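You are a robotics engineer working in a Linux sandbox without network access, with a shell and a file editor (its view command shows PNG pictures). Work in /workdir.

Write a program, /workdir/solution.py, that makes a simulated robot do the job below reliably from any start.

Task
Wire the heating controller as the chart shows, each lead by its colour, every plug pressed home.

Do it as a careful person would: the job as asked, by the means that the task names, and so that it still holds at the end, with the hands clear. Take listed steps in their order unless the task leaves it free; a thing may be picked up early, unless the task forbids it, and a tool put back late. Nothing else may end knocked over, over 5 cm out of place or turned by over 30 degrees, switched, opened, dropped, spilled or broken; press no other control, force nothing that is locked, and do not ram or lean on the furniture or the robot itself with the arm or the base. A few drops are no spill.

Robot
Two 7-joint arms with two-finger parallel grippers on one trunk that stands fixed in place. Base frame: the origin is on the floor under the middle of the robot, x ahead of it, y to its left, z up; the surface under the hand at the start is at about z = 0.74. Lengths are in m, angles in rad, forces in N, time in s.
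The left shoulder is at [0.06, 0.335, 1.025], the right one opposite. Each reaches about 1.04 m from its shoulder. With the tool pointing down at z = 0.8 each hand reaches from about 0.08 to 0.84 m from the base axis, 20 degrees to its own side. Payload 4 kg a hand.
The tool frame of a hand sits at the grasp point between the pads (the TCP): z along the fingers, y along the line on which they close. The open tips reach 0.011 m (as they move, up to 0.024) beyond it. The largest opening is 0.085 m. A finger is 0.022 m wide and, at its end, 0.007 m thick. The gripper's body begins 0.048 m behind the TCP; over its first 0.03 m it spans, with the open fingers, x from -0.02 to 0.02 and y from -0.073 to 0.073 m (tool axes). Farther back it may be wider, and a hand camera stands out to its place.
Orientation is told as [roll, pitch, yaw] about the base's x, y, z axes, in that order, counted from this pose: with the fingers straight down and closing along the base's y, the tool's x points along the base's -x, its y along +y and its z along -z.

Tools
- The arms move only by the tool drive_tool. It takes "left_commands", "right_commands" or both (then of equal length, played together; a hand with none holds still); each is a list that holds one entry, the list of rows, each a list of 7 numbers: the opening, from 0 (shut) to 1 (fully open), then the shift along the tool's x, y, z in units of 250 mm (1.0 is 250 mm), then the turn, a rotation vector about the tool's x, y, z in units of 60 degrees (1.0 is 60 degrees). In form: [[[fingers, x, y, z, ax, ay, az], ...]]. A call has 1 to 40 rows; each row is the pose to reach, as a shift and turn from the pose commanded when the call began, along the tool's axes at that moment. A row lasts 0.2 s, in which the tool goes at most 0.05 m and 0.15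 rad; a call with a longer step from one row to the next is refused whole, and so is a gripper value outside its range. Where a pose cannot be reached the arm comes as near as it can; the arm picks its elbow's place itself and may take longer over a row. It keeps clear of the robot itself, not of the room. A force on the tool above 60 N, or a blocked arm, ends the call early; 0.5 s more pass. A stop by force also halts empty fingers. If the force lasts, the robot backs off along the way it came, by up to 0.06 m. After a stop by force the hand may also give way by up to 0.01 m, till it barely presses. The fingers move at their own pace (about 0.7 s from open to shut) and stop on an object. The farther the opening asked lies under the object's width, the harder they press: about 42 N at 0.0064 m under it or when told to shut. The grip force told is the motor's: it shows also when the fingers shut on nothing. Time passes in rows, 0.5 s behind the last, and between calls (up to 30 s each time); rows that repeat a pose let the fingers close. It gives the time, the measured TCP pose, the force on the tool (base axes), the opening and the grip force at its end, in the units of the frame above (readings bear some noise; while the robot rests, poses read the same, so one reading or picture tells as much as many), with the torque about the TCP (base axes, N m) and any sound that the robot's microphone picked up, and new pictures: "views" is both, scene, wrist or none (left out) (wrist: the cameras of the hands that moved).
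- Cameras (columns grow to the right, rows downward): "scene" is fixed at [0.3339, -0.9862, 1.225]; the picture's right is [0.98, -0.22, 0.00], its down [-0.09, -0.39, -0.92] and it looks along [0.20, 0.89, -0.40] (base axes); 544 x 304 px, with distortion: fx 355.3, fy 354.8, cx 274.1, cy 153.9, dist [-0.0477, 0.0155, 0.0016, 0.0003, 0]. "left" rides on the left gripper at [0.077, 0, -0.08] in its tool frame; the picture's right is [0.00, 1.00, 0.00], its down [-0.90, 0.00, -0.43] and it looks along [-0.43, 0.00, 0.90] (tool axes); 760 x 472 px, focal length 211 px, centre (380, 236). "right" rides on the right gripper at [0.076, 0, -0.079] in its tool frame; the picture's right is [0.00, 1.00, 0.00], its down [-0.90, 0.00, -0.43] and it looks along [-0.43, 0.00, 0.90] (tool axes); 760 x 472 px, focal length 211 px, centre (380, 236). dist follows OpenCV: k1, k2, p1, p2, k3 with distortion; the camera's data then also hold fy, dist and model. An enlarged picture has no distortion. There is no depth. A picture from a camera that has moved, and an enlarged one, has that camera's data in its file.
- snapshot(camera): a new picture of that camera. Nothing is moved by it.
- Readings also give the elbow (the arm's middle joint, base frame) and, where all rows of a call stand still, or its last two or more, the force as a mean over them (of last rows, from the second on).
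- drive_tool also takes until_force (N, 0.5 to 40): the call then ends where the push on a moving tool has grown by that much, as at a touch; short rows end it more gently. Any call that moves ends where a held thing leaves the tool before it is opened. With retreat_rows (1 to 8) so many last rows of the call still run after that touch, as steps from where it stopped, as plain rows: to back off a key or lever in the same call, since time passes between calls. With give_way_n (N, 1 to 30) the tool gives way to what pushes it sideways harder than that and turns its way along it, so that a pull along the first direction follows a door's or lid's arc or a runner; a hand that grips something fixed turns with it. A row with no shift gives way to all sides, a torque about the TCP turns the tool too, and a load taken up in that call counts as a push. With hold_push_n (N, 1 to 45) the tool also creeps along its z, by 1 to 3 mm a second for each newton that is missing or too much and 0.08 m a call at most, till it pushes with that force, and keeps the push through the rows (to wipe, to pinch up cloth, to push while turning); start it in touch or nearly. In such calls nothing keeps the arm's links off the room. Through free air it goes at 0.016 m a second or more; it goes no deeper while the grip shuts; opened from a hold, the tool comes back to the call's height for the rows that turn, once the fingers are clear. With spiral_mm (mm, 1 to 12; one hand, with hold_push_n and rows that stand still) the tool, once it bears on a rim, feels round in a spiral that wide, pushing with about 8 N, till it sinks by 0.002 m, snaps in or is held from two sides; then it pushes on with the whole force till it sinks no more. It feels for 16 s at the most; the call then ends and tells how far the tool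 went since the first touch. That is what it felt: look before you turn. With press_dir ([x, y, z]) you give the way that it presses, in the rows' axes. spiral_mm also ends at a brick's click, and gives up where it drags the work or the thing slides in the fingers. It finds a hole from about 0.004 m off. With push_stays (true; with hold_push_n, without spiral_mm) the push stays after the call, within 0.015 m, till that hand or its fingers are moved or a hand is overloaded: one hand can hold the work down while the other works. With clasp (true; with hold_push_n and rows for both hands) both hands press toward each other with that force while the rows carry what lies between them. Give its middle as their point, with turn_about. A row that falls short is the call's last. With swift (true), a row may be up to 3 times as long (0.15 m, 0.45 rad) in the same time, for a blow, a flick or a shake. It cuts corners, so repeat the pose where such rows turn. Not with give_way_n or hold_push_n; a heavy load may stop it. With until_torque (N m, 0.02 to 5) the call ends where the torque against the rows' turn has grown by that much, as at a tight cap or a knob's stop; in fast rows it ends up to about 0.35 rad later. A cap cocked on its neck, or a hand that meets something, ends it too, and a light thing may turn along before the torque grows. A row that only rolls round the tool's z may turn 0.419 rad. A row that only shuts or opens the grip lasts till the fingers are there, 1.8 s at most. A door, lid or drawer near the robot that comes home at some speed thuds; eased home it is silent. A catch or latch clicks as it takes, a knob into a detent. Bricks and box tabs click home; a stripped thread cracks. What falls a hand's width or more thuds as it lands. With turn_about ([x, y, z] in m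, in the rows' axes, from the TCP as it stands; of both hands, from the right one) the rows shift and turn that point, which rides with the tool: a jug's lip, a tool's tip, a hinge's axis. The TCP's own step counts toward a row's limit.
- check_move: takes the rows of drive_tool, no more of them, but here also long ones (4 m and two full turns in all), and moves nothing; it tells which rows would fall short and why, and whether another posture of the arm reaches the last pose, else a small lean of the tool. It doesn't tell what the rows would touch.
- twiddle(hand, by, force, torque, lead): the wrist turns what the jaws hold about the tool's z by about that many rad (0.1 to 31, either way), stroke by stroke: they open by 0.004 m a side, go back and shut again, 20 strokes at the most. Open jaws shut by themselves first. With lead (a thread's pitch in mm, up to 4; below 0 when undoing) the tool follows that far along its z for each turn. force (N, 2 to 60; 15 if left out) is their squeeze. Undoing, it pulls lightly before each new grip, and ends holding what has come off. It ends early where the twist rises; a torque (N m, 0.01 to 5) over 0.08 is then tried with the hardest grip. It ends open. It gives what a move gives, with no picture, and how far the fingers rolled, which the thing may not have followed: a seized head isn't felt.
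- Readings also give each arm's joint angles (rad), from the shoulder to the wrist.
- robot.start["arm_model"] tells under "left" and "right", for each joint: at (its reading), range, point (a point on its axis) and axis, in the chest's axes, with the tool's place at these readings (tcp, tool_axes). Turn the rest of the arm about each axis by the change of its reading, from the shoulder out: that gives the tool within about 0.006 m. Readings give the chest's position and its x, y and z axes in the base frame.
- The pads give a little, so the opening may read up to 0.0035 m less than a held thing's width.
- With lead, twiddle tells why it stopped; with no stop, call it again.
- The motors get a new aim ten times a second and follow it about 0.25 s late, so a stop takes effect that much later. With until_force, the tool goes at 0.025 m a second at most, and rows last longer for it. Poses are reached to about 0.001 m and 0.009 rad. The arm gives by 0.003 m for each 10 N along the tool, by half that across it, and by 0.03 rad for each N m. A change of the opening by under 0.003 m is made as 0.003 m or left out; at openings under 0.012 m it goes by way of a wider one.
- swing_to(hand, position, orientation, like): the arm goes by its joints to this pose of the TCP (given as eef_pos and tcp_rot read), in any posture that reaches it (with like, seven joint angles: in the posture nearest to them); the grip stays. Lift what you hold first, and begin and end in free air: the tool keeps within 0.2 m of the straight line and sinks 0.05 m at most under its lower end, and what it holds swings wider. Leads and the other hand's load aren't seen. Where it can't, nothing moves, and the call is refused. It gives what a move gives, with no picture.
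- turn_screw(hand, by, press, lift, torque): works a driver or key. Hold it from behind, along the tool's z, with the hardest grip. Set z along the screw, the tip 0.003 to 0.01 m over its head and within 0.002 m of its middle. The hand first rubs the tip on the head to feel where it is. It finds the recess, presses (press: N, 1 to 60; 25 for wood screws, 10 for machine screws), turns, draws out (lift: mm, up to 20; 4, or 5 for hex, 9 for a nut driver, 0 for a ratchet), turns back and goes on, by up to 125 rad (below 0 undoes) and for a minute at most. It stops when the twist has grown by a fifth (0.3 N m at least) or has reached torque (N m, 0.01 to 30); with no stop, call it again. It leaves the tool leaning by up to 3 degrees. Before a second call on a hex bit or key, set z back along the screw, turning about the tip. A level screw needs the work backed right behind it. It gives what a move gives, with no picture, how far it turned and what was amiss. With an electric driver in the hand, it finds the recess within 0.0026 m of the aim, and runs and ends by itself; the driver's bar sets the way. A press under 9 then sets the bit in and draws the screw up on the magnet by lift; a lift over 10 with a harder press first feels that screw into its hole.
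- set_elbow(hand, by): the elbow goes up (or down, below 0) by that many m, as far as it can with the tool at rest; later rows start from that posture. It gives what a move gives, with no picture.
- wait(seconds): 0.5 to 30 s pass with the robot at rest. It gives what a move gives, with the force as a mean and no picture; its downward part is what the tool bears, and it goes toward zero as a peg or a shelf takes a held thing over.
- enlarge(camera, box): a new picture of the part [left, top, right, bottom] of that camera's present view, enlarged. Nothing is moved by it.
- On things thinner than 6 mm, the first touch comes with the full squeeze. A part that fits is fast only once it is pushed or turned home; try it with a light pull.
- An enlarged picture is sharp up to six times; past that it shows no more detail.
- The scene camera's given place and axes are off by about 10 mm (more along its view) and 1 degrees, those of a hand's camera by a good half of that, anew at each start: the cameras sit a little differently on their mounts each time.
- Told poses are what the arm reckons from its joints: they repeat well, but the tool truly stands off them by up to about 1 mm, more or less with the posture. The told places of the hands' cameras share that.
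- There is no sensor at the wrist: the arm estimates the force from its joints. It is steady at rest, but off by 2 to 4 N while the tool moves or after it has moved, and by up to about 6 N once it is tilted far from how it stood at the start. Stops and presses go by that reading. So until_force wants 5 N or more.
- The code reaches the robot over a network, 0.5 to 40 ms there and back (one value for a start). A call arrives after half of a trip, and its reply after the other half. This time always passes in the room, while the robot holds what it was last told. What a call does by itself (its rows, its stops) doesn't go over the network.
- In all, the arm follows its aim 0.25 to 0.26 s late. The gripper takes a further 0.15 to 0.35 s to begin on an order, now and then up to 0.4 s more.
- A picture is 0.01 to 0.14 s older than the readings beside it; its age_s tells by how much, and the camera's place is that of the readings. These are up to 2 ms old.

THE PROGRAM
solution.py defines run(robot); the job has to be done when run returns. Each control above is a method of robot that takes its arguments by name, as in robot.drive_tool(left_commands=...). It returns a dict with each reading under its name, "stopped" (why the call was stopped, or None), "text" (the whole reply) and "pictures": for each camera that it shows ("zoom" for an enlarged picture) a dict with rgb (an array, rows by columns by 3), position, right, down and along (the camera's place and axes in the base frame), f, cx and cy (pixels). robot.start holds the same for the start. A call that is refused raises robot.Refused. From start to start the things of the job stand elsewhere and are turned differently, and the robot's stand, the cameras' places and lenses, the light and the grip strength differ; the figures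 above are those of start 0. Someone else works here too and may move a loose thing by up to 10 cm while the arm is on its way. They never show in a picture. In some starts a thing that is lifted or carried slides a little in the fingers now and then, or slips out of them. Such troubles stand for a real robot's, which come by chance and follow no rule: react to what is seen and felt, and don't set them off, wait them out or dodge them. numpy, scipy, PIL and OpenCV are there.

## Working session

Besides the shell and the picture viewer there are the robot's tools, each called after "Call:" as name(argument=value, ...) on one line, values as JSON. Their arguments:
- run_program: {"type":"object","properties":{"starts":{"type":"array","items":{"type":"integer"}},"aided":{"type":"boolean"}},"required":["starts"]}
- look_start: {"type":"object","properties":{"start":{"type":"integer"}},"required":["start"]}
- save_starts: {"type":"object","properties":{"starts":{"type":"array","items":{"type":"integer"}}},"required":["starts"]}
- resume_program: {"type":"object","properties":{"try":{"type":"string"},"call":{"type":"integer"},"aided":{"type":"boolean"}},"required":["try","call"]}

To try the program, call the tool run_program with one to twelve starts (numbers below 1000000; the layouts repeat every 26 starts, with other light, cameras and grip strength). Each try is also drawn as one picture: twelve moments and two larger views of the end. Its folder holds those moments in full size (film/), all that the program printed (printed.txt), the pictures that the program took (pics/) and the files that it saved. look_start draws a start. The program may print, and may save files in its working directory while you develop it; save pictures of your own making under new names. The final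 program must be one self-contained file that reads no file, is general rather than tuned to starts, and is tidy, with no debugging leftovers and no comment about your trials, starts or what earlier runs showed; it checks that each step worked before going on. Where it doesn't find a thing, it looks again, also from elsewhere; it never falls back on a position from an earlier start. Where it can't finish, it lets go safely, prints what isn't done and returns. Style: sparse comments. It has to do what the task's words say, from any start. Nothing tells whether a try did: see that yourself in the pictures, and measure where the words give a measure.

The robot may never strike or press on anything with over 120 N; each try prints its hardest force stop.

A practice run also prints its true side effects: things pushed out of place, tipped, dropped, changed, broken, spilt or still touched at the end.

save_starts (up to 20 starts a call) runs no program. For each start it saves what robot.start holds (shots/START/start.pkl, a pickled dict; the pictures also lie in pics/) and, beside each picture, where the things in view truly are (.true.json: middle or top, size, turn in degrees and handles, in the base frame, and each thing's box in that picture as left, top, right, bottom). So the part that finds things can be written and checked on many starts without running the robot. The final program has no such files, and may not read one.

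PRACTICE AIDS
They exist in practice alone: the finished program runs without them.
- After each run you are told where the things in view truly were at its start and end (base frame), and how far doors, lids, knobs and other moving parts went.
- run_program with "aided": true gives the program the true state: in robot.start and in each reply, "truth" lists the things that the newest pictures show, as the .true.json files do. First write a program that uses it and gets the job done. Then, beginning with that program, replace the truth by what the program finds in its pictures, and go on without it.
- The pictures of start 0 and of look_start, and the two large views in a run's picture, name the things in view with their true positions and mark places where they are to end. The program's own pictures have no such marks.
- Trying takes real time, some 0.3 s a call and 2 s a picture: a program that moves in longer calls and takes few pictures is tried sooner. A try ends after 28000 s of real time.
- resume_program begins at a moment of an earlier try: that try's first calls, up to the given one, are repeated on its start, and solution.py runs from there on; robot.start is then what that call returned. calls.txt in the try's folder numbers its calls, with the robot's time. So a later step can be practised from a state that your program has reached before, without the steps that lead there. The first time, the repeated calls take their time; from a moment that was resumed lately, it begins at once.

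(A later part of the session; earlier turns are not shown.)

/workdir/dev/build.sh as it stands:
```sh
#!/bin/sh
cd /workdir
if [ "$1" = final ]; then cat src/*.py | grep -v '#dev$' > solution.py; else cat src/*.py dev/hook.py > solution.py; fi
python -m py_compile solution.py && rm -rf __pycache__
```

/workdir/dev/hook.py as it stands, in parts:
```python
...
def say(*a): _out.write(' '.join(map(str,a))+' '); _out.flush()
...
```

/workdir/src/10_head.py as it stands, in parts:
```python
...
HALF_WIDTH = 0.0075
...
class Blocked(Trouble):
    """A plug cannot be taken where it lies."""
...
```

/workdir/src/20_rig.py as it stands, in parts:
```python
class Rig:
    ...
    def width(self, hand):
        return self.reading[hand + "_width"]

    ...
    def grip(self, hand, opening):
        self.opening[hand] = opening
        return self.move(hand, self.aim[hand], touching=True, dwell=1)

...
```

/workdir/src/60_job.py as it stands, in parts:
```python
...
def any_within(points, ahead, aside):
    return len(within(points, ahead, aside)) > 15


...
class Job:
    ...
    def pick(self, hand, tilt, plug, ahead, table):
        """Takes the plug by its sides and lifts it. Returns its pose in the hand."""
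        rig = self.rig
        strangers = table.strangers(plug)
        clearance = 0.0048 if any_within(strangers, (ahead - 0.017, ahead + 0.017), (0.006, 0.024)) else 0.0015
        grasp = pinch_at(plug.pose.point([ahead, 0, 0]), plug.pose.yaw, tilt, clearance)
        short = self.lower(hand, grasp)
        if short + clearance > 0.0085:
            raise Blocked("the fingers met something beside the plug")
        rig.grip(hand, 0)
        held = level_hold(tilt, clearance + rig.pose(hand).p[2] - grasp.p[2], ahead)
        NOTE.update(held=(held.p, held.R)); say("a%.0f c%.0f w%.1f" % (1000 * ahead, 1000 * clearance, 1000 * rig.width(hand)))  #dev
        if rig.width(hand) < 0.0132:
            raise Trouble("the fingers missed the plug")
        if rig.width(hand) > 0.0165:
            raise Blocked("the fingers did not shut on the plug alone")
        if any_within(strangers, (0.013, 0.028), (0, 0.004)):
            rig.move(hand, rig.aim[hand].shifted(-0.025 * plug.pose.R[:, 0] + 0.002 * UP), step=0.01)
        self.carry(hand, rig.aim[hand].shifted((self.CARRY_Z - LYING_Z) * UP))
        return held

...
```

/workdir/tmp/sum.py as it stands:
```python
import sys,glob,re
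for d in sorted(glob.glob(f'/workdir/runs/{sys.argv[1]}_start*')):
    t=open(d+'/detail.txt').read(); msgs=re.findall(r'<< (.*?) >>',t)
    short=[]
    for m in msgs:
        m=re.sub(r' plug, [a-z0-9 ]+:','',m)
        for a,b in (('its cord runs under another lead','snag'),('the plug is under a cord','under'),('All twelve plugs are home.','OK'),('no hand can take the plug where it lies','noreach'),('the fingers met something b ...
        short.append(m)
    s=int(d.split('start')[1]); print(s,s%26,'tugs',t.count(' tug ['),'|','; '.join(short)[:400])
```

View /workdir/tmp/a.png

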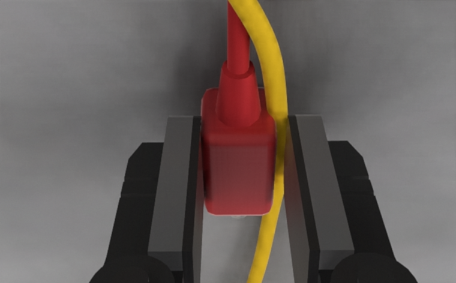

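```bash
cd /workdir; cp -r src tmp/src_039; python - <<'EOF'
def sub(path, old, new):
    s=open(path).read(); assert s.count(old)==1,(path,old,s.count(old)); open(path,'w').write(s.replace(old,new))
J='src/60_job.py'
sub(J,'''        clearance = 0.0048 if any_within(strangers, (ahead - 0.017, ahead + 0.017), (0.006, 0.024)) else 0.0015
''','''        crowded = any_within(strangers, (ahead - 0.017, ahead + 0.017), (0.006, 0.024))
        clearance = 0.0048 if crowded else 0.0015
''')
sub(J,'''            raise Blocked("the fingers met something beside the plug")
        rig.grip(hand, 0)
''','''            raise Blocked("the fingers met something beside the plug")
        if crowded:
            # Squeezed hard together with a cord, a plug can shoot out of the fingers.
            rig.grip(hand, 2 * HALF_WIDTH + 0.001)
            say("{%.1f %.1fN}" % (1000 * rig.width(hand), rig.reading[hand + "_finger_force"]))  #dev
            if rig.reading[hand + "_finger_force"] > 2.5:
                rig.grip(hand, self.PLUG_OPENING)
                raise Blocked("a cord lies between a finger and the plug")
        rig.grip(hand, 0)
''')
EOF
dev/build.sh; for d in runs/02[157]_* runs/03[168]_*; do n=$(grep -ao " c5 w" $d/detail.txt | wc -l); s=${d##*start}; echo "$((s%26)) $n"; done | awk '{a[$1]+=$2;b[$1]++} END{for(k in a) printf "%s:%.1f ", k, a[k]/b[k]}'
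```

```text
0:2.0 1:2.0 2:1.5 3:2.0 4:1.7 5:1.0 6:0.2 7:0.0 8:1.0 9:2.0 10:0.0 11:1.5 12:3.0 13:4.5 14:1.5 15:1.4 16:1.5 17:1.5 18:2.0 19:3.0 20:4.0 21:2.0 22:1.0 23:2.0 24:0.0 25:0.0 
```

Call:
run_program(starts=[81189,81081,81270,81243,81054,90015], aided=true)

```text
start 81189: the program ran to its end; ended at 540 s after 323 calls; force stops 0; side effects: none; picture: runs/043_start81189/film.png
truly, at the start (base frame, m): red lead middle [0.394, 0.204, 0.743]; red lead plug middle [0.505, 0.283, 0.747], turned -72.0 degrees; red lead plug middle [0.531, 0.207, 0.747], turned -75.0 degrees; blue lead middle [0.473, 0.437, 0.743]; blue lead plug middle [0.61, 0.44, 0.747], turned -106.0 degrees; blue lead plug middle [0.588, 0.363, 0.747], turned -106.0 degrees; yellow lead middle [0.501, 0.205, 0.744]; yellow lead plug middle [0.633, 0.243, 0.747], turned -91.0 degrees; yellow lead plug middle [0.632, 0.163, 0.747], turned -91.0 degrees; green lead middle [0.458, -0.178, 0.743]; green lead plug middle [0.584, -0.124, 0.747], turned -84.0 degrees; green lead plug middle [0.593, -0.203, 0.747], turned -84.0 degrees; white lead middle [0.477, 0.099, 0.743]; white lead plug middle [0.616, 0.114, 0.747], turned -101.0 degrees; white lead plug middle [0.596, 0.036, 0.747], turned -104.0 degrees; black lead middle [0.332, -0.346, 0.741]
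truly, at the end (base frame, m): red lead middle [0.558, 0.296, 0.755]; red lead plug middle [0.661, 0.445, 0.774], turned -90.0 degrees; red lead plug middle [0.661, 0.135, 0.774], turned -90.0 degrees; blue lead middle [0.547, 0.204, 0.756]; blue lead plug middle [0.661, 0.34, 0.774], turned -90.0 degrees; blue lead plug middle [0.661, 0.067, 0.774], turned -90.0 degrees; yellow lead middle [0.541, 0.118, 0.755]; yellow lead plug middle [0.661, 0.235, 0.774], turned -90.0 degrees; yellow lead plug middle [0.661, -0.001, 0.774], turned -90.0 degrees; green lead middle [0.544, -0.007, 0.756]; green lead plug middle [0.661, 0.101, 0.774], turned -90.0 degrees; green lead plug middle [0.661, -0.135, 0.774], turned -90.0 degrees; white lead middle [0.547, -0.102, 0.755]; white lead plug middle [0.661, 0.033, 0.774], turned -89.0 degrees; white lead plug middle [0.661, -0.24, 0.774], turned -91.0 degrees; black lead middle [0.555, -0.19, 0.756]
All twelve plugs are home.

start 81081: the program ran to its end; ended at 635 s after 400 calls; force stops 0; side effects: none; picture: runs/043_start81081/film.png
truly, at the start (base frame, m): red lead middle [0.33, 0.14, 0.743]; red lead plug middle [0.456, 0.193, 0.747], turned -84.0 degrees; red lead plug middle [0.464, 0.114, 0.747], turned -84.0 degrees; blue lead middle [0.407, 0.266, 0.743]; blue lead plug middle [0.509, 0.357, 0.747], turned -65.0 degrees; blue lead plug middle [0.543, 0.285, 0.747], turned -65.0 degrees; yellow lead middle [0.434, 0.074, 0.743]; yellow lead plug middle [0.557, 0.147, 0.747], turned -106.0 degrees; yellow lead plug middle [0.535, 0.071, 0.747], turned -106.0 degrees; green lead middle [0.287, -0.121, 0.741]; green lead plug middle [0.423, -0.136, 0.747], turned -113.0 degrees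; green lead plug middle [0.392, -0.209, 0.748], turned -113.0 degrees; white lead middle [0.402, -0.174, 0.743]; white lead plug middle [0.511, -0.092, 0.747], turned -70.0 degrees; white lead plug middle [0.539, -0.167, 0.747], turned -70.0 degrees; black lead middle [0.356, -0.433, 0.743]
truly, at the end (base frame, m): red lead middle [0.506, 0.19, 0.754]; red lead plug middle [0.611, 0.345, 0.774], turned -90.0 degrees; red lead plug middle [0.611, 0.035, 0.774], turned -91.0 degrees; blue lead middle [0.52, 0.065, 0.761]; blue lead plug middle [0.611, 0.24, 0.774], turned -89.0 degrees; blue lead plug middle [0.611, -0.033, 0.774], turned -91.0 degrees; yellow lead middle [0.504, 0.001, 0.756]; yellow lead plug middle [0.611, 0.135, 0.774], turned -91.0 degrees; yellow lead plug middle [0.611, -0.101, 0.774], turned -90.0 degrees; green lead middle [0.491, -0.117, 0.755]; green lead plug middle [0.611, 0.001, 0.774], turned -90.0 degrees; green lead plug middle [0.611, -0.235, 0.774], turned -90.0 degrees; white lead middle [0.497, -0.202, 0.754]; white lead plug middle [0.611, -0.067, 0.774], turned -90.0 degrees; white lead plug middle [0.611, -0.34, 0.774], turned -90.0 degrees; black lead middle [0.505, -0.29, 0.757]
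All twelve plugs are home.

start 81270: the program ran to its end; ended at 565 s after 334 calls; force stops 0; side effects: none; picture: runs/043_start81270/film.png
truly, at the start (base frame, m): red lead middle [0.421, 0.074, 0.743]; red lead plug middle [0.539, 0.143, 0.747], turned -77.0 degrees; red lead plug middle [0.558, 0.065, 0.747], turned -77.0 degrees; blue lead middle [0.509, 0.244, 0.743]; blue lead plug middle [0.614, 0.332, 0.747], turned -67.0 degrees; blue lead plug middle [0.645, 0.258, 0.747], turned -67.0 degrees; yellow lead middle [0.442, -0.151, 0.744]; yellow lead plug middle [0.57, -0.104, 0.747], turned -84.0 degrees; yellow lead plug middle [0.577, -0.182, 0.747], turned -88.0 degrees; green lead middle [0.442, -0.276, 0.744]; green lead plug middle [0.579, -0.267, 0.747], turned -103.0 degrees; green lead plug middle [0.561, -0.345, 0.748], turned -102.0 degrees; white lead middle [0.541, -0.109, 0.743]; white lead plug middle [0.654, -0.038, 0.747], turned -75.0 degrees; white lead plug middle [0.678, -0.103, 0.747], turned -72.0 degrees; black lead middle [0.502, -0.372, 0.743]
truly, at the end (base frame, m): red lead middle [0.606, 0.138, 0.754]; red lead plug middle [0.711, 0.295, 0.774], turned -90.0 degrees; red lead plug middle [0.711, -0.015, 0.774], turned -90.0 degrees; blue lead middle [0.597, 0.055, 0.756]; blue lead plug middle [0.711, 0.19, 0.774], turned -90.0 degrees; blue lead plug middle [0.711, -0.083, 0.774], turned -90.0 degrees; yellow lead middle [0.618, -0.078, 0.759]; yellow lead plug middle [0.71, 0.084, 0.774], turned -88.0 degrees; yellow lead plug middle [0.711, -0.151, 0.774], turned -90.0 degrees; green lead middle [0.591, -0.168, 0.756]; green lead plug middle [0.711, -0.049, 0.774], turned -90.0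 degrees; green lead plug middle [0.711, -0.285, 0.774], turned -90.0 degrees; white lead middle [0.625, -0.21, 0.762]; white lead plug middle [0.711, -0.117, 0.774], turned -91.0 degrees; white lead plug middle [0.71, -0.389, 0.774], turned -93.0 degrees; black lead middle [0.605, -0.34, 0.756]
All twelve plugs are home.

start 81243: the program ran to its end; ended at 596 s after 387 calls; force stops 0; side effects: none; picture: runs/043_start81243/film.png
truly, at the start (base frame, m): red lead middle [0.443, 0.08, 0.743]; red lead plug middle [0.537, 0.18, 0.747], turned -61.0 degrees; red lead plug middle [0.576, 0.11, 0.748], turned -61.0 degrees; blue lead middle [0.515, 0.264, 0.743]; blue lead plug middle [0.653, 0.258, 0.747], turned -109.0 degrees; blue lead plug middle [0.626, 0.182, 0.747], turned -109.0 degrees; yellow lead middle [0.511, 0.044, 0.744]; yellow lead plug middle [0.647, 0.067, 0.747], turned -98.0 degrees; yellow lead plug middle [0.636, -0.012, 0.747], turned -98.0 degrees; green lead middle [0.443, -0.206, 0.744]; green lead plug middle [0.563, -0.131, 0.747], turned -74.0 degrees; green lead plug middle [0.576, -0.21, 0.747], turned -72.0 degrees; white lead middle [0.516, -0.13, 0.743]; white lead plug middle [0.67, -0.122, 0.747], turned -104.0 degrees; white lead plug middle [0.615, -0.192, 0.747], turned -88.0 degrees; black lead middle [0.41, -0.325, 0.743]
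truly, at the end (base frame, m): red lead middle [0.605, 0.187, 0.756]; red lead plug middle [0.711, 0.345, 0.774], turned -89.0 degrees; red lead plug middle [0.71, 0.035, 0.773], turned -90.0 degrees; blue lead middle [0.597, 0.103, 0.757]; blue lead plug middle [0.711, 0.24, 0.774], turned -90.0 degrees; blue lead plug middle [0.711, -0.033, 0.774], turned -90.0 degrees; yellow lead middle [0.592, 0.024, 0.754]; yellow lead plug middle [0.711, 0.135, 0.774], turned -90.0 degrees; yellow lead plug middle [0.711, -0.101, 0.774], turned -91.0 degrees; green lead middle [0.591, -0.122, 0.755]; green lead plug middle [0.711, 0.001, 0.774], turned -90.0 degrees; green lead plug middle [0.711, -0.235, 0.774], turned -90.0 degrees; white lead middle [0.597, -0.203, 0.755]; white lead plug middle [0.711, -0.067, 0.774], turned -90.0 degrees; white lead plug middle [0.711, -0.34, 0.774], turned -90.0 degrees; black lead middle [0.605, -0.29, 0.756]
All twelve plugs are home.

start 81054: the program ran to its end; ended at 604 s after 358 calls; force stops 0; side effects: none; picture: runs/043_start81054/film.png
truly, at the start (base frame, m): red lead middle [0.538, 0.131, 0.743]; red lead plug middle [0.65, 0.198, 0.747], turned -69.0 degrees; red lead plug middle [0.68, 0.124, 0.747], turned -69.0 degrees; blue lead middle [0.541, 0.3, 0.743]; blue lead plug middle [0.644, 0.39, 0.747], turned -66.0 degrees; blue lead plug middle [0.677, 0.317, 0.747], turned -66.0 degrees; yellow lead middle [0.49, -0.017, 0.744]; yellow lead plug middle [0.58, 0.086, 0.747], turned -57.0 degrees; yellow lead plug middle [0.623, 0.019, 0.747], turned -58.0 degrees; green lead middle [0.461, -0.215, 0.743]; green lead plug middle [0.595, -0.244, 0.747], turned -119.0 degrees; green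 lead plug middle [0.556, -0.314, 0.747], turned -119.0 degrees; white lead middle [0.502, -0.069, 0.744]; white lead plug middle [0.639, -0.054, 0.748], turned -101.0 degrees; white lead plug middle [0.622, -0.133, 0.747], turned -99.0 degrees; black lead middle [0.51, -0.364, 0.743]
truly, at the end (base frame, m): red lead middle [0.608, 0.199, 0.754]; red lead plug middle [0.711, 0.345, 0.774], turned -90.0 degrees; red lead plug middle [0.711, 0.035, 0.774], turned -90.0 degrees; blue lead middle [0.597, 0.105, 0.755]; blue lead plug middle [0.711, 0.24, 0.774], turned -90.0 degrees; blue lead plug middle [0.711, -0.033, 0.774], turned -90.0 degrees; yellow lead middle [0.607, -0.02, 0.759]; yellow lead plug middle [0.71, 0.134, 0.774], turned -89.0 degrees; yellow lead plug middle [0.711, -0.101, 0.774], turned -90.0 degrees; green lead middle [0.593, -0.115, 0.756]; green lead plug middle [0.711, 0.001, 0.774], turned -90.0 degrees; green lead plug middle [0.711, -0.235, 0.774], turned -90.0 degrees; white lead middle [0.601, -0.198, 0.755]; white lead plug middle [0.711, -0.067, 0.774], turned -90.0 degrees; white lead plug middle [0.71, -0.34, 0.774], turned -92.0 degrees; black lead middle [0.605, -0.29, 0.757]
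All twelve plugs are home.

start 90015: the program ran to its end; ended at 573 s after 351 calls; force stops 0; side effects: none; picture: runs/043_start90015/film.png
truly, at the start (base frame, m): red lead middle [0.398, -0.022, 0.742]; red lead plug middle [0.517, 0.049, 0.747], turned -77.0 degrees; red lead plug middle [0.534, -0.029, 0.748], turned -78.0 degrees; blue lead middle [0.386, 0.169, 0.741]; blue lead plug middle [0.518, 0.203, 0.747], turned -93.0 degrees; blue lead plug middle [0.515, 0.123, 0.747], turned -93.0 degrees; yellow lead middle [0.452, -0.074, 0.744]; yellow lead plug middle [0.59, -0.085, 0.747], turned -112.0 degrees; yellow lead plug middle [0.557, -0.161, 0.747], turned -111.0 degrees; green lead middle [0.508, -0.335, 0.743]; green lead plug middle [0.618, -0.253, 0.747], turned -70.0 degrees; green lead plug middle [0.645, -0.328, 0.747], turned -70.0 degrees; white lead middle [0.522, -0.148, 0.743]; white lead plug middle [0.657, -0.129, 0.747], turned -99.0 degrees; white lead plug middle [0.645, -0.208, 0.747], turned -99.0 degrees; black lead middle [0.54, -0.53, 0.743]
truly, at the end (base frame, m): red lead middle [0.605, 0.135, 0.756]; red lead plug middle [0.71, 0.294, 0.774], turned -87.0 degrees; red lead plug middle [0.711, -0.015, 0.774], turned -90.0 degrees; blue lead middle [0.597, 0.057, 0.757]; blue lead plug middle [0.711, 0.19, 0.774], turned -90.0 degrees; blue lead plug middle [0.711, -0.083, 0.774], turned -90.0 degrees; yellow lead middle [0.591, -0.038, 0.756]; yellow lead plug middle [0.711, 0.085, 0.774], turned -90.0 degrees; yellow lead plug middle [0.711, -0.151, 0.774], turned -90.0 degrees; green lead middle [0.591, -0.171, 0.755]; green lead plug middle [0.711, -0.049, 0.774], turned -90.0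 degrees; green lead plug middle [0.711, -0.285, 0.774], turned -90.0 degrees; white lead middle [0.597, -0.25, 0.755]; white lead plug middle [0.711, -0.117, 0.774], turned -90.0 degrees; white lead plug middle [0.711, -0.39, 0.774], turned -90.0 degrees; black lead middle [0.605, -0.34, 0.756]
All twelve plugs are home.
```

```bash
cd /workdir; r=$(ls runs | tail -1 | cut -c1-3); python tmp/sum.py $r; cat runs/${r}_*/detail.txt | grep -ao "{[0-9. -]*N}[^[]*" | cut -c1-90; dev/build.sh final; cp solution.py tmp/solution_044.py; grep -n "dev\b\|say(\|NOTE\|LOG" solution.py; awk 'length>120' solution.py
```

```text
81054 12 tugs 4 | green snag; yellow snag; red snag; red under; OK
81081 13 tugs 5 | yellow under; tug stopped [ 2. -1.  1.] [-0.021  0.018  0.03 ]; yellow under; yellow snag; yellow met cord; yellow snag; yellow snag; again {'tank sensor': 1.2}; OK
81189 17 tugs 2 | green snag; red snag; OK
81243 19 tugs 3 | red snag; red snag; red snag; again {'port 4': 1.7}; again {'port 4': 1.5}; OK
81270 20 tugs 2 | green under; black under; OK
90015 3 tugs 2 | yellow snag; tug stopped [-0. -3.  2.] [-0.104  0.028  0.03 ]; blue snag; again {'port 1': 1.0}; OK
{16.3 0.0N} a0 c5 w14.7 
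{16.3 0.0N} a0 c5 w15.4 
{16.3 0.0N} a0 c5 w14.7 
{16.0 0.1N} a0 c5 w14.8 
{16.5 0.1N} a0 c5 w14.8 
{16.0 0.1N} a0 c5 w14.8 
{16.0 0.1N} a0 c5 w14.8 
{16.5 0.3N} a0 c5 w14.8 
{16.1 0.6N} a0 c5 w15.2 
{15.6 0.0N} a0 c5 w15.2 
{16.1 0.1N} a0 c5 w14.7 
{16.4 0.1N} a0 c5 w14.7 
{15.7 0.0N} a0 c5 w14.7 
{16.0 0.1N} a0 c5 w14.8 
{16.0 0.0N} a0 c5 w15.2 
{16.0 0.1N} a0 c5 w14.8 
{15.6 0.0N} a0 c5 w14.9 
{15.6 0.4N} a0 c5 w14.9 
```

```bash
cd /workdir; cmp solution.py tmp/solution_044.py && echo "final build in place"; rm -rf tmp/src_044; cp -r src tmp/src_044; diff tmp/solution_039.py solution.py; grep -n "open(\|pickle\|truth\|say(\|#dev" solution.py; tail -12 solution.py
```

```text
final build in place
1110c1110,1111
<         clearance = 0.0048 if any_within(strangers, (ahead - 0.017, ahead + 0.017), (0.006, 0.024)) else 0.0015
---
>         crowded = any_within(strangers, (ahead - 0.017, ahead + 0.017), (0.006, 0.024))
>         clearance = 0.0048 if crowded else 0.0015
1114a1116,1121
>         if crowded:
>             # Squeezed hard together with a cord, a plug can shoot out of the fingers.
>             rig.grip(hand, 2 * HALF_WIDTH + 0.001)
>             if rig.reading[hand + "_finger_force"] > 2.5:
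>                 rig.grip(hand, self.PLUG_OPENING)
>                 raise Blocked("a cord lies between a finger and the plug")
                        for hand, sign in HANDS.items()})


def run(robot):
    job = Job(Rig(robot))
    try:
        job.run()
    except (Trouble, robot.Refused) as trouble:
        print("Stopped:", trouble)
    job.withdraw()
    missing = [f"{COLOUR_AT[socket]} plug to {socket}" for socket in SOCKETS if socket not in job.seated - job.unsure]
    print("Not done: " + ", ".join(missing) if missing else "All twelve plugs are home.")
```

Call:
run_program(starts=[81324,81351,81378,81405,81432,81459,81486,81513,81540,81567,81594,81621])

```text
start 81324: the program ran to its end; ended at 458 s after 290 calls; force stops 0; side effects: none; picture: runs/044_start81324/film.png
truly, at the start (base frame, m): red lead middle [0.464, 0.221, 0.744]; red lead plug middle [0.603, 0.241, 0.747], turned -98.0 degrees; red lead plug middle [0.585, 0.163, 0.747], turned -102.0 degrees; blue lead middle [0.42, 0.321, 0.743]; blue lead plug middle [0.517, 0.417, 0.747], turned -60.0 degrees; blue lead plug middle [0.556, 0.347, 0.747], turned -63.0 degrees; yellow lead middle [0.464, -0.024, 0.744]; yellow lead plug middle [0.599, 0.006, 0.747], turned -95.0 degrees; yellow lead plug middle [0.591, -0.074, 0.747], turned -95.0 degrees; green lead middle [0.382, -0.195, 0.743]; green lead plug middle [0.518, -0.179, 0.747], turned -100.0 degrees; green lead plug middle [0.504, -0.257, 0.747], turned -100.0 degrees; white lead middle [0.408, -0.064, 0.743]; white lead plug middle [0.542, -0.036, 0.747], turned -95.0 degrees; white lead plug middle [0.535, -0.116, 0.747], turned -95.0 degrees; black lead middle [0.407, -0.446, 0.743]
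truly, at the end (base frame, m): red lead middle [0.556, 0.239, 0.755]; red lead plug middle [0.661, 0.395, 0.774], turned -90.0 degrees; red lead plug middle [0.661, 0.085, 0.774], turned -90.0 degrees; blue lead middle [0.547, 0.151, 0.756]; blue lead plug middle [0.661, 0.29, 0.774], turned -90.0 degrees; blue lead plug middle [0.661, 0.017, 0.774], turned -90.0 degrees; yellow lead middle [0.541, 0.069, 0.755]; yellow lead plug middle [0.661, 0.185, 0.774], turned -90.0 degrees; yellow lead plug middle [0.661, -0.051, 0.774], turned -90.0 degrees; green lead middle [0.541, -0.064, 0.757]; green lead plug middle [0.661, 0.051, 0.774], turned -90.0 degrees; green lead plug middle [0.661, -0.185, 0.774], turned -90.0 degrees; white lead middle [0.547, -0.152, 0.754]; white lead plug middle [0.661, -0.017, 0.774], turned -90.0 degrees; white lead plug middle [0.661, -0.29, 0.774], turned -90.0 degrees; black lead middle [0.555, -0.24, 0.757]
All twelve plugs are home.

start 81351: the program ran to its end; ended at 672 s after 418 calls; force stops 0; side effects: none; picture: runs/044_start81351/film.png
truly, at the start (base frame, m): red lead middle [0.496, 0.105, 0.743]; red lead plug middle [0.625, 0.151, 0.747], turned -87.0 degrees; red lead plug middle [0.628, 0.071, 0.747], turned -87.0 degrees; blue lead middle [0.414, 0.276, 0.743]; blue lead plug middle [0.538, 0.336, 0.747], turned -81.0 degrees; blue lead plug middle [0.55, 0.257, 0.747], turned -81.0 degrees; yellow lead middle [0.451, -0.032, 0.743]; yellow lead plug middle [0.58, -0.001, 0.747], turned -88.0 degrees; yellow lead plug middle [0.584, -0.081, 0.747], turned -88.0 degrees; green lead middle [0.469, -0.325, 0.743]; green lead plug middle [0.592, -0.265, 0.747], turned -81.0 degrees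; green lead plug middle [0.605, -0.344, 0.747], turned -81.0 degrees; white lead middle [0.41, -0.177, 0.743]; white lead plug middle [0.519, -0.093, 0.747], turned -69.0 degrees; white lead plug middle [0.547, -0.168, 0.747], turned -69.0 degrees; black lead middle [0.388, -0.493, 0.743]
truly, at the end (base frame, m): red lead middle [0.556, 0.139, 0.755]; red lead plug middle [0.661, 0.295, 0.774], turned -90.0 degrees; red lead plug middle [0.661, -0.015, 0.774], turned -90.0 degrees; blue lead middle [0.547, 0.055, 0.755]; blue lead plug middle [0.661, 0.19, 0.774], turned -90.0 degrees; blue lead plug middle [0.661, -0.083, 0.774], turned -90.0 degrees; yellow lead middle [0.542, -0.028, 0.755]; yellow lead plug middle [0.661, 0.085, 0.774], turned -89.0 degrees; yellow lead plug middle [0.661, -0.151, 0.774], turned -90.0 degrees; green lead middle [0.54, -0.163, 0.756]; green lead plug middle [0.661, -0.049, 0.774], turned -89.0 degrees; green lead plug middle [0.66, -0.284, 0.774], turned -92.0 degrees; white lead middle [0.547, -0.254, 0.755]; white lead plug middle [0.661, -0.117, 0.774], turned -90.0 degrees; white lead plug middle [0.661, -0.39, 0.774], turned -91.0 degrees; black lead middle [0.555, -0.34, 0.757]
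white plug, port 4: its cord runs under another lead
white plug, port 4: the fingers did not shut on the cord alone
white plug, port 4: its cord runs under another lead
yellow plug, tank sensor: its cord runs under another lead
white plug, port 4: its cord runs under another lead
white plug, port 4: its cord runs under another lead
white plug, port 4: its cord runs under another lead
All twelve plugs are home.

start 81378: the program ran to its end; ended at 487 s after 303 calls; force stops 0; side effects: none; picture: runs/044_start81378/film.png
truly, at the start (base frame, m): red lead middle [0.496, 0.196, 0.743]; red lead plug middle [0.629, 0.232, 0.747], turned -92.0 degrees; red lead plug middle [0.626, 0.152, 0.747], turned -92.0 degrees; blue lead middle [0.35, 0.253, 0.742]; blue lead plug middle [0.487, 0.262, 0.747], turned -103.0 degrees; blue lead plug middle [0.468, 0.184, 0.748], turned -103.0 degrees; yellow lead middle [0.487, 0.033, 0.743]; yellow lead plug middle [0.61, 0.093, 0.747], turned -81.0 degrees; yellow lead plug middle [0.622, 0.014, 0.747], turned -81.0 degrees; green lead middle [0.484, -0.347, 0.743]; green lead plug middle [0.586, -0.27, 0.747], turned -59.0 degrees; green lead plug middle [0.627, -0.338, 0.747], turned -59.0 degrees; white lead middle [0.459, -0.139, 0.743]; white lead plug middle [0.574, -0.065, 0.747], turned -74.0 degrees; white lead plug middle [0.596, -0.142, 0.747], turned -74.0 degrees; black lead middle [0.393, -0.438, 0.743]
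truly, at the end (base frame, m): red lead middle [0.555, 0.189, 0.756]; red lead plug middle [0.661, 0.345, 0.774], turned -90.0 degrees; red lead plug middle [0.661, 0.035, 0.774], turned -90.0 degrees; blue lead middle [0.547, 0.102, 0.757]; blue lead plug middle [0.661, 0.24, 0.774], turned -90.0 degrees; blue lead plug middle [0.661, -0.033, 0.774], turned -90.0 degrees; yellow lead middle [0.541, 0.014, 0.754]; yellow lead plug middle [0.661, 0.135, 0.774], turned -90.0 degrees; yellow lead plug middle [0.661, -0.101, 0.774], turned -90.0 degrees; green lead middle [0.542, -0.108, 0.756]; green lead plug middle [0.661, 0.001, 0.774], turned -90.0 degrees; green lead plug middle [0.661, -0.235, 0.774], turned -90.0 degrees; white lead middle [0.548, -0.205, 0.755]; white lead plug middle [0.661, -0.067, 0.774], turned -90.0 degrees; white lead plug middle [0.661, -0.34, 0.774], turned -90.0 degrees; black lead middle [0.555, -0.29, 0.756]
white plug, room thermostat: its cord runs under another lead
All twelve plugs are home.

start 81405: the program ran to its end; ended at 465 s after 289 calls; force stops 0; side effects: none; picture: runs/044_start81405/film.png
truly, at the start (base frame, m): red lead middle [0.384, 0.146, 0.743]; red lead plug middle [0.519, 0.126, 0.747], turned -115.0 degrees; red lead plug middle [0.485, 0.054, 0.747], turned -115.0 degrees; blue lead middle [0.395, 0.306, 0.743]; blue lead plug middle [0.532, 0.302, 0.747], turned -109.0 degrees; blue lead plug middle [0.506, 0.226, 0.747], turned -109.0 degrees; yellow lead middle [0.4, -0.133, 0.743]; yellow lead plug middle [0.517, -0.061, 0.747], turned -75.0 degrees; yellow lead plug middle [0.537, -0.139, 0.747], turned -76.0 degrees; green lead middle [0.329, -0.319, 0.744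]; green lead plug middle [0.464, -0.289, 0.748], turned -93.0 degrees; green lead plug middle [0.455, -0.372, 0.747], turned -93.0 degrees; white lead middle [0.409, -0.299, 0.743]; white lead plug middle [0.503, -0.201, 0.747], turned -61.0 degrees; white lead plug middle [0.544, -0.27, 0.747], turned -61.0 degrees; black lead middle [0.305, -0.474, 0.742]
truly, at the end (base frame, m): red lead middle [0.505, 0.09, 0.756]; red lead plug middle [0.611, 0.245, 0.774], turned -90.0 degrees; red lead plug middle [0.611, -0.065, 0.774], turned -90.0 degrees; blue lead middle [0.539, -0.001, 0.762]; blue lead plug middle [0.611, 0.14, 0.774], turned -90.0 degrees; blue lead plug middle [0.611, -0.133, 0.774], turned -90.0 degrees; yellow lead middle [0.491, -0.085, 0.754]; yellow lead plug middle [0.611, 0.035, 0.774], turned -90.0 degrees; yellow lead plug middle [0.611, -0.201, 0.774], turned -90.0 degrees; green lead middle [0.491, -0.223, 0.756]; green lead plug middle [0.611, -0.099, 0.774], turned -90.0 degrees; green lead plug middle [0.611, -0.335, 0.774], turned -90.0 degrees; white lead middle [0.497, -0.302, 0.755]; white lead plug middle [0.611, -0.167, 0.774], turned -89.0 degrees; white lead plug middle [0.611, -0.44, 0.774], turned -91.0 degrees; black lead middle [0.505, -0.39, 0.757]
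All twelve plugs are home.

start 81432: the program ran to its end; ended at 583 s after 356 calls; force stops 0; side effects: none; picture: runs/044_start81432/film.png
truly, at the start (base frame, m): red lead middle [0.4, 0.135, 0.743]; red lead plug middle [0.534, 0.108, 0.747], turned -119.0 degrees; red lead plug middle [0.496, 0.038, 0.747], turned -119.0 degrees; blue lead middle [0.393, 0.259, 0.743]; blue lead plug middle [0.53, 0.264, 0.747], turned -105.0 degrees; blue lead plug middle [0.51, 0.187, 0.747], turned -105.0 degrees; yellow lead middle [0.438, -0.127, 0.743]; yellow lead plug middle [0.521, -0.017, 0.747], turned -54.0 degrees; yellow lead plug middle [0.568, -0.082, 0.747], turned -54.0 degrees; green lead middle [0.477, -0.408, 0.745]; green lead plug middle [0.599, -0.349, 0.747], turned -82.0 degrees; green lead plug middle [0.61, -0.428, 0.747], turned -82.0 degrees; white lead middle [0.49, -0.238, 0.743]; white lead plug middle [0.6, -0.155, 0.747], turned -70.0 degrees; white lead plug middle [0.627, -0.23, 0.747], turned -70.0 degrees; black lead middle [0.356, -0.373, 0.742]
truly, at the end (base frame, m): red lead middle [0.556, 0.09, 0.756]; red lead plug middle [0.661, 0.245, 0.774], turned -90.0 degrees; red lead plug middle [0.661, -0.065, 0.774], turned -90.0 degrees; blue lead middle [0.547, 0.004, 0.756]; blue lead plug middle [0.661, 0.14, 0.774], turned -90.0 degrees; blue lead plug middle [0.661, -0.133, 0.774], turned -90.0 degrees; yellow lead middle [0.541, -0.081, 0.755]; yellow lead plug middle [0.661, 0.035, 0.774], turned -90.0 degrees; yellow lead plug middle [0.661, -0.201, 0.774], turned -91.0 degrees; green lead middle [0.543, -0.228, 0.753]; green lead plug middle [0.661, -0.099, 0.774], turned -89.0 degrees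; green lead plug middle [0.661, -0.335, 0.774], turned -90.0 degrees; white lead middle [0.548, -0.3, 0.755]; white lead plug middle [0.661, -0.167, 0.774], turned -90.0 degrees; white lead plug middle [0.661, -0.44, 0.774], turned -90.0 degrees; black lead middle [0.555, -0.39, 0.756]
black plug, outdoor sensor: the fingers met something beside the plug
black plug, port 6: its cord runs under another lead
red plug, port 1: its cord runs under another lead
red plug, heating pump: it could be taken by its front only, and was laid in the open
All twelve plugs are home.

start 81459: the program ran to its end; ended at 537 s after 336 calls; force stops 0; side effects: none; picture: runs/044_start81459/film.png
truly, at the start (base frame, m): red lead middle [0.444, 0.168, 0.743]; red lead plug middle [0.576, 0.203, 0.747], turned -91.0 degrees; red lead plug middle [0.575, 0.123, 0.747], turned -93.0 degrees; blue lead middle [0.326, 0.249, 0.739]; blue lead plug middle [0.459, 0.279, 0.747], turned -94.0 degrees; blue lead plug middle [0.453, 0.199, 0.748], turned -94.0 degrees; yellow lead middle [0.469, 0.041, 0.743]; yellow lead plug middle [0.599, -0.002, 0.747], turned -126.0 degrees; yellow lead plug middle [0.552, -0.067, 0.747], turned -126.0 degrees; green lead middle [0.401, -0.323, 0.743]; green lead plug middle [0.532, -0.285, 0.747], turned -91.0 degrees; green lead plug middle [0.531, -0.365, 0.747], turned -91.0 degrees; white lead middle [0.439, -0.202, 0.743]; white lead plug middle [0.557, -0.133, 0.747], turned -76.0 degrees; white lead plug middle [0.576, -0.21, 0.747], turned -76.0 degrees; black lead middle [0.444, -0.386, 0.744]
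truly, at the end (base frame, m): red lead middle [0.555, 0.14, 0.756]; red lead plug middle [0.661, 0.295, 0.774], turned -90.0 degrees; red lead plug middle [0.661, -0.015, 0.774], turned -90.0 degrees; blue lead middle [0.547, 0.055, 0.756]; blue lead plug middle [0.661, 0.19, 0.774], turned -90.0 degrees; blue lead plug middle [0.661, -0.083, 0.774], turned -90.0 degrees; yellow lead middle [0.541, -0.033, 0.754]; yellow lead plug middle [0.661, 0.085, 0.774], turned -90.0 degrees; yellow lead plug middle [0.661, -0.151, 0.774], turned -90.0 degrees; green lead middle [0.541, -0.169, 0.757]; green lead plug middle [0.661, -0.049, 0.774], turned -90.0 degrees; green lead plug middle [0.661, -0.285, 0.774], turned -90.0 degrees; white lead middle [0.548, -0.252, 0.754]; white lead plug middle [0.661, -0.117, 0.774], turned -90.0 degrees; white lead plug middle [0.661, -0.39, 0.774], turned -90.0 degrees; black lead middle [0.555, -0.34, 0.756]
green plug, study valve: its cord runs under another lead
green plug, port 2: its cord runs under another lead
black plug, port 6: its cord runs under another lead
All twelve plugs are home.

start 81486: the program ran to its end; ended at 739 s after 513 calls; force stops 0; side effects: none; picture: runs/044_start81486/film.png
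truly, at the start (base frame, m): red lead middle [0.473, 0.248, 0.743]; red lead plug middle [0.609, 0.267, 0.747], turned -99.0 degrees; red lead plug middle [0.596, 0.188, 0.747], turned -99.0 degrees; blue lead middle [0.402, 0.459, 0.743]; blue lead plug middle [0.529, 0.409, 0.747], turned -128.0 degrees; blue lead plug middle [0.48, 0.346, 0.747], turned -128.0 degrees; yellow lead middle [0.474, 0.059, 0.743]; yellow lead plug middle [0.603, 0.104, 0.747], turned -88.0 degrees; yellow lead plug middle [0.606, 0.024, 0.747], turned -88.0 degrees; green lead middle [0.471, -0.184, 0.743]; green lead plug middle [0.608, -0.178, 0.747], turned -105.0 degrees; green lead plug middle [0.588, -0.256, 0.747], turned -105.0 degrees; white lead middle [0.4, -0.056, 0.743]; white lead plug middle [0.533, -0.02, 0.747], turned -92.0 degrees; white lead plug middle [0.53, -0.1, 0.747], turned -92.0 degrees; black lead middle [0.495, -0.421, 0.743]
truly, at the end (base frame, m): red lead middle [0.556, 0.239, 0.754]; red lead plug middle [0.661, 0.395, 0.774], turned -90.0 degrees; red lead plug middle [0.661, 0.085, 0.774], turned -90.0 degrees; blue lead middle [0.548, 0.16, 0.754]; blue lead plug middle [0.661, 0.29, 0.774], turned -90.0 degrees; blue lead plug middle [0.661, 0.017, 0.774], turned -90.0 degrees; yellow lead middle [0.593, 0.045, 0.768]; yellow lead plug middle [0.661, 0.185, 0.774], turned 90.0 degrees; yellow lead plug middle [0.66, -0.051, 0.774], turned -90.0 degrees; green lead middle [0.541, -0.067, 0.753]; green lead plug middle [0.661, 0.051, 0.774], turned -89.0 degrees; green lead plug middle [0.661, -0.185, 0.774], turned -90.0 degrees; white lead middle [0.549, -0.158, 0.757]; white lead plug middle [0.661, -0.017, 0.774], turned -90.0 degrees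; white lead plug middle [0.661, -0.29, 0.774], turned -90.0 degrees; black lead middle [0.555, -0.24, 0.756]
yellow plug, tank sensor: the plug is under a cord
white plug, room thermostat: its cord runs under another lead
black plug, outdoor sensor: no hand can take the plug where it lies
yellow plug, tank sensor: the plug is not to be seen
yellow plug, tank sensor: the plug is not to be seen
All twelve plugs are home.

start 81513: the program ran to its end; ended at 554 s after 335 calls; force stops 0; side effects: none; picture: runs/044_start81513/film.png
truly, at the start (base frame, m): red lead middle [0.398, -0.022, 0.742]; red lead plug middle [0.517, 0.049, 0.747], turned -77.0 degrees; red lead plug middle [0.534, -0.029, 0.748], turned -78.0 degrees; blue lead middle [0.386, 0.169, 0.741]; blue lead plug middle [0.518, 0.203, 0.747], turned -93.0 degrees; blue lead plug middle [0.515, 0.123, 0.747], turned -93.0 degrees; yellow lead middle [0.452, -0.074, 0.744]; yellow lead plug middle [0.59, -0.085, 0.747], turned -112.0 degrees; yellow lead plug middle [0.557, -0.161, 0.747], turned -111.0 degrees; green lead middle [0.508, -0.335, 0.743]; green lead plug middle [0.618, -0.253, 0.747], turned -70.0 degrees; green lead plug middle [0.645, -0.328, 0.747], turned -70.0 degrees; white lead middle [0.522, -0.148, 0.743]; white lead plug middle [0.657, -0.129, 0.747], turned -99.0 degrees; white lead plug middle [0.645, -0.208, 0.747], turned -99.0 degrees; black lead middle [0.54, -0.53, 0.743]
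truly, at the end (base frame, m): red lead middle [0.603, 0.136, 0.755]; red lead plug middle [0.71, 0.294, 0.774], turned -87.0 degrees; red lead plug middle [0.71, -0.014, 0.774], turned -93.0 degrees; blue lead middle [0.597, 0.058, 0.757]; blue lead plug middle [0.711, 0.19, 0.774], turned -91.0 degrees; blue lead plug middle [0.711, -0.083, 0.774], turned -90.0 degrees; yellow lead middle [0.591, -0.035, 0.755]; yellow lead plug middle [0.711, 0.085, 0.774], turned -90.0 degrees; yellow lead plug middle [0.711, -0.151, 0.774], turned -90.0 degrees; green lead middle [0.595, -0.16, 0.755]; green lead plug middle [0.711, -0.049, 0.774], turned -90.0 degrees; green lead plug middle [0.711, -0.285, 0.774], turned -90.0 degrees; white lead middle [0.597, -0.25, 0.754]; white lead plug middle [0.71, -0.117, 0.773], turned -90.0 degrees; white lead plug middle [0.71, -0.39, 0.774], turned -91.0 degrees; black lead middle [0.605, -0.34, 0.756]
yellow plug, tank sensor: its cord runs under another lead
green plug, port 2: its cord runs under another lead
blue plug, port 3: its cord runs under another lead
All twelve plugs are home.

start 81540: the program ran to its end; ended at 680 s after 439 calls; force stops 0; side effects: none; picture: runs/044_start81540/film.png
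truly, at the start (base frame, m): red lead middle [0.471, 0.121, 0.744]; red lead plug middle [0.606, 0.101, 0.747], turned -116.0 degrees; red lead plug middle [0.57, 0.024, 0.749], turned -119.0 degrees; blue lead middle [0.528, 0.12, 0.745]; blue lead plug middle [0.616, 0.226, 0.747], turned -57.0 degrees; blue lead plug middle [0.659, 0.158, 0.747], turned -60.0 degrees; yellow lead middle [0.546, 0.007, 0.744]; yellow lead plug middle [0.682, 0.023, 0.747], turned -100.0 degrees; yellow lead plug middle [0.668, -0.056, 0.747], turned -100.0 degrees; green lead middle [0.448, -0.362, 0.744]; green lead plug middle [0.572, -0.329, 0.747], turned -95.0 degrees; green lead plug middle [0.585, -0.409, 0.747], turned -96.0 degrees; white lead middle [0.482, -0.261, 0.744]; white lead plug middle [0.606, -0.189, 0.747], turned -76.0 degrees; white lead plug middle [0.611, -0.268, 0.747], turned -73.0 degrees; black lead middle [0.47, -0.511, 0.743]
truly, at the end (base frame, m): red lead middle [0.605, 0.091, 0.757]; red lead plug middle [0.711, 0.245, 0.774], turned -90.0 degrees; red lead plug middle [0.711, -0.065, 0.774], turned -90.0 degrees; blue lead middle [0.612, -0.029, 0.761]; blue lead plug middle [0.711, 0.14, 0.774], turned -90.0 degrees; blue lead plug middle [0.711, -0.133, 0.774], turned -90.0 degrees; yellow lead middle [0.593, -0.073, 0.755]; yellow lead plug middle [0.711, 0.035, 0.774], turned -90.0 degrees; yellow lead plug middle [0.711, -0.201, 0.774], turned -90.0 degrees; green lead middle [0.591, -0.221, 0.753]; green lead plug middle [0.711, -0.099, 0.774], turned -89.0 degrees; green lead plug middle [0.711, -0.335, 0.774], turned -90.0 degrees; white lead middle [0.597, -0.3, 0.755]; white lead plug middle [0.711, -0.167, 0.774], turned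 -90.0 degrees; white lead plug middle [0.711, -0.44, 0.774], turned -91.0 degrees; black lead middle [0.605, -0.39, 0.756]
blue plug, port 3: its cord runs under another lead
yellow plug, tank sensor: it could be taken by its front only, and was laid in the open
red plug, heating pump: another plug lies against it
red plug, heating pump: the fingers met something beside the cord
blue plug, port 3: its cord runs under another lead
blue plug, port 3: its cord runs under another lead
blue plug, port 3: its cord runs under another lead
blue plug, port 3: the fingers met something beside the cord
blue plug, hall valve: the plug is under a cord
All twelve plugs are home.

start 81567: the program ran to its end; ended at 481 s after 310 calls; force stops 0; side effects: none; picture: runs/044_start81567/film.png
truly, at the start (base frame, m): red lead middle [0.325, 0.167, 0.743]; red lead plug middle [0.437, 0.214, 0.747], turned -92.0 degrees; red lead plug middle [0.471, 0.136, 0.747], turned -98.0 degrees; blue lead middle [0.299, 0.295, 0.742]; blue lead plug middle [0.442, 0.334, 0.747], turned -87.0 degrees; blue lead plug middle [0.417, 0.259, 0.747], turned -85.0 degrees; yellow lead middle [0.401, 0.043, 0.743]; yellow lead plug middle [0.537, 0.028, 0.747], turned -113.0 degrees; yellow lead plug middle [0.506, -0.045, 0.747], turned -113.0 degrees; green lead middle [0.314, -0.12, 0.743]; green lead plug middle [0.451, -0.118, 0.747], turned -106.0 degrees; green lead plug middle [0.429, -0.195, 0.747], turned -106.0 degrees; white lead middle [0.393, -0.131, 0.743]; white lead plug middle [0.526, -0.116, 0.747], turned -96.0 degrees; white lead plug middle [0.517, -0.195, 0.747], turned -96.0 degrees; black lead middle [0.443, -0.396, 0.743]
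truly, at the end (base frame, m): red lead middle [0.505, 0.189, 0.757]; red lead plug middle [0.611, 0.345, 0.774], turned -90.0 degrees; red lead plug middle [0.611, 0.035, 0.774], turned -90.0 degrees; blue lead middle [0.498, 0.107, 0.757]; blue lead plug middle [0.611, 0.24, 0.774], turned -90.0 degrees; blue lead plug middle [0.611, -0.033, 0.774], turned -90.0 degrees; yellow lead middle [0.491, 0.014, 0.754]; yellow lead plug middle [0.611, 0.135, 0.774], turned -90.0 degrees; yellow lead plug middle [0.61, -0.101, 0.773], turned -90.0 degrees; green lead middle [0.491, -0.125, 0.755]; green lead plug middle [0.611, 0.001, 0.774], turned -90.0 degrees; green lead plug middle [0.611, -0.235, 0.774], turned -90.0 degrees; white lead middle [0.498, -0.197, 0.754]; white lead plug middle [0.611, -0.067, 0.774], turned -90.0 degrees; white lead plug middle [0.611, -0.34, 0.774], turned -91.0 degrees; black lead middle [0.505, -0.289, 0.756]
blue plug, port 3: another plug lies against it
All twelve plugs are home.

start 81594: the program ran to its end; ended at 549 s after 338 calls; force stops 0; side effects: none; picture: runs/044_start81594/film.png
truly, at the start (base frame, m): red lead middle [0.53, 0.283, 0.743]; red lead plug middle [0.653, 0.343, 0.747], turned -81.0 degrees; red lead plug middle [0.665, 0.263, 0.747], turned -81.0 degrees; blue lead middle [0.421, 0.47, 0.743]; blue lead plug middle [0.558, 0.465, 0.747], turned -109.0 degrees; blue lead plug middle [0.532, 0.389, 0.747], turned -109.0 degrees; yellow lead middle [0.476, 0.173, 0.743]; yellow lead plug middle [0.611, 0.148, 0.747], turned -117.0 degrees; yellow lead plug middle [0.574, 0.077, 0.747], turned -117.0 degrees; green lead middle [0.491, -0.071, 0.743]; green lead plug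 middle [0.618, -0.124, 0.747], turned -129.0 degrees; green lead plug middle [0.567, -0.186, 0.747], turned -129.0 degrees; white lead middle [0.511, 0.047, 0.743]; white lead plug middle [0.65, 0.018, 0.747], turned -126.0 degrees; white lead plug middle [0.602, -0.046, 0.747], turned -126.0 degrees; black lead middle [0.42, -0.278, 0.743]
truly, at the end (base frame, m): red lead middle [0.604, 0.29, 0.756]; red lead plug middle [0.711, 0.444, 0.774], turned -88.0 degrees; red lead plug middle [0.711, 0.135, 0.774], turned -92.0 degrees; blue lead middle [0.597, 0.205, 0.757]; blue lead plug middle [0.711, 0.34, 0.774], turned -90.0 degrees; blue lead plug middle [0.71, 0.067, 0.775], turned -90.0 degrees; yellow lead middle [0.591, 0.114, 0.754]; yellow lead plug middle [0.711, 0.235, 0.774], turned -90.0 degrees; yellow lead plug middle [0.711, -0.001, 0.774], turned -90.0 degrees; green lead middle [0.591, -0.019, 0.755]; green lead plug middle [0.711, 0.101, 0.774], turned -90.0 degrees; green lead plug middle [0.711, -0.135, 0.774], turned -90.0 degrees; white lead middle [0.6, -0.116, 0.756]; white lead plug middle [0.711, 0.033, 0.774], turned -90.0 degrees; white lead plug middle [0.711, -0.24, 0.774], turned -90.0 degrees; black lead middle [0.605, -0.19, 0.757]
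green plug, study valve: the plug sits too askew in the fingers
blue plug, port 3: its cord runs under another lead
white plug, room thermostat: its cord runs under another lead
All twelve plugs are home.

start 81621: the program ran to its end; ended at 525 s after 323 calls; force stops 0; side effects: none; picture: runs/044_start81621/film.png
truly, at the start (base frame, m): red lead middle [0.325, 0.006, 0.743]; red lead plug middle [0.457, 0.044, 0.747], turned -92.0 degrees; red lead plug middle [0.456, -0.037, 0.747], turned -91.0 degrees; blue lead middle [0.358, 0.237, 0.743]; blue lead plug middle [0.492, 0.211, 0.747], turned -118.0 degrees; blue lead plug middle [0.455, 0.14, 0.747], turned -118.0 degrees; yellow lead middle [0.418, 0.043, 0.743]; yellow lead plug middle [0.553, 0.062, 0.747], turned -98.0 degrees; yellow lead plug middle [0.541, -0.017, 0.747], turned -98.0 degrees; green lead middle [0.337, -0.144, 0.744]; green lead plug middle [0.467, -0.187, 0.748], turned -127.0 degrees; green lead plug middle [0.42, -0.253, 0.747], turned -125.0 degrees; white lead middle [0.452, -0.103, 0.743]; white lead plug middle [0.585, -0.069, 0.747], turned -92.0 degrees; white lead plug middle [0.582, -0.149, 0.747], turned -92.0 degrees; black lead middle [0.311, -0.412, 0.742]
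truly, at the end (base frame, m): red lead middle [0.505, 0.14, 0.756]; red lead plug middle [0.611, 0.295, 0.774], turned -90.0 degrees; red lead plug middle [0.611, -0.015, 0.774], turned -90.0 degrees; blue lead middle [0.497, 0.055, 0.755]; blue lead plug middle [0.611, 0.19, 0.774], turned -90.0 degrees; blue lead plug middle [0.611, -0.083, 0.774], turned -90.0 degrees; yellow lead middle [0.491, -0.034, 0.755]; yellow lead plug middle [0.611, 0.085, 0.774], turned -90.0 degrees; yellow lead plug middle [0.611, -0.151, 0.774], turned -90.0 degrees; green lead middle [0.492, -0.167, 0.756]; green lead plug middle [0.611, -0.049, 0.774], turned -90.0 degrees; green lead plug middle [0.611, -0.285, 0.774], turned -90.0 degrees; white lead middle [0.497, -0.252, 0.755]; white lead plug middle [0.611, -0.117, 0.774], turned -90.0 degrees; white lead plug middle [0.611, -0.39, 0.774], turned -90.0 degrees; black lead middle [0.505, -0.339, 0.759]
green plug, port 2: its cord runs under another lead
red plug, port 1: its cord runs under another lead
All twelve plugs are home.
```

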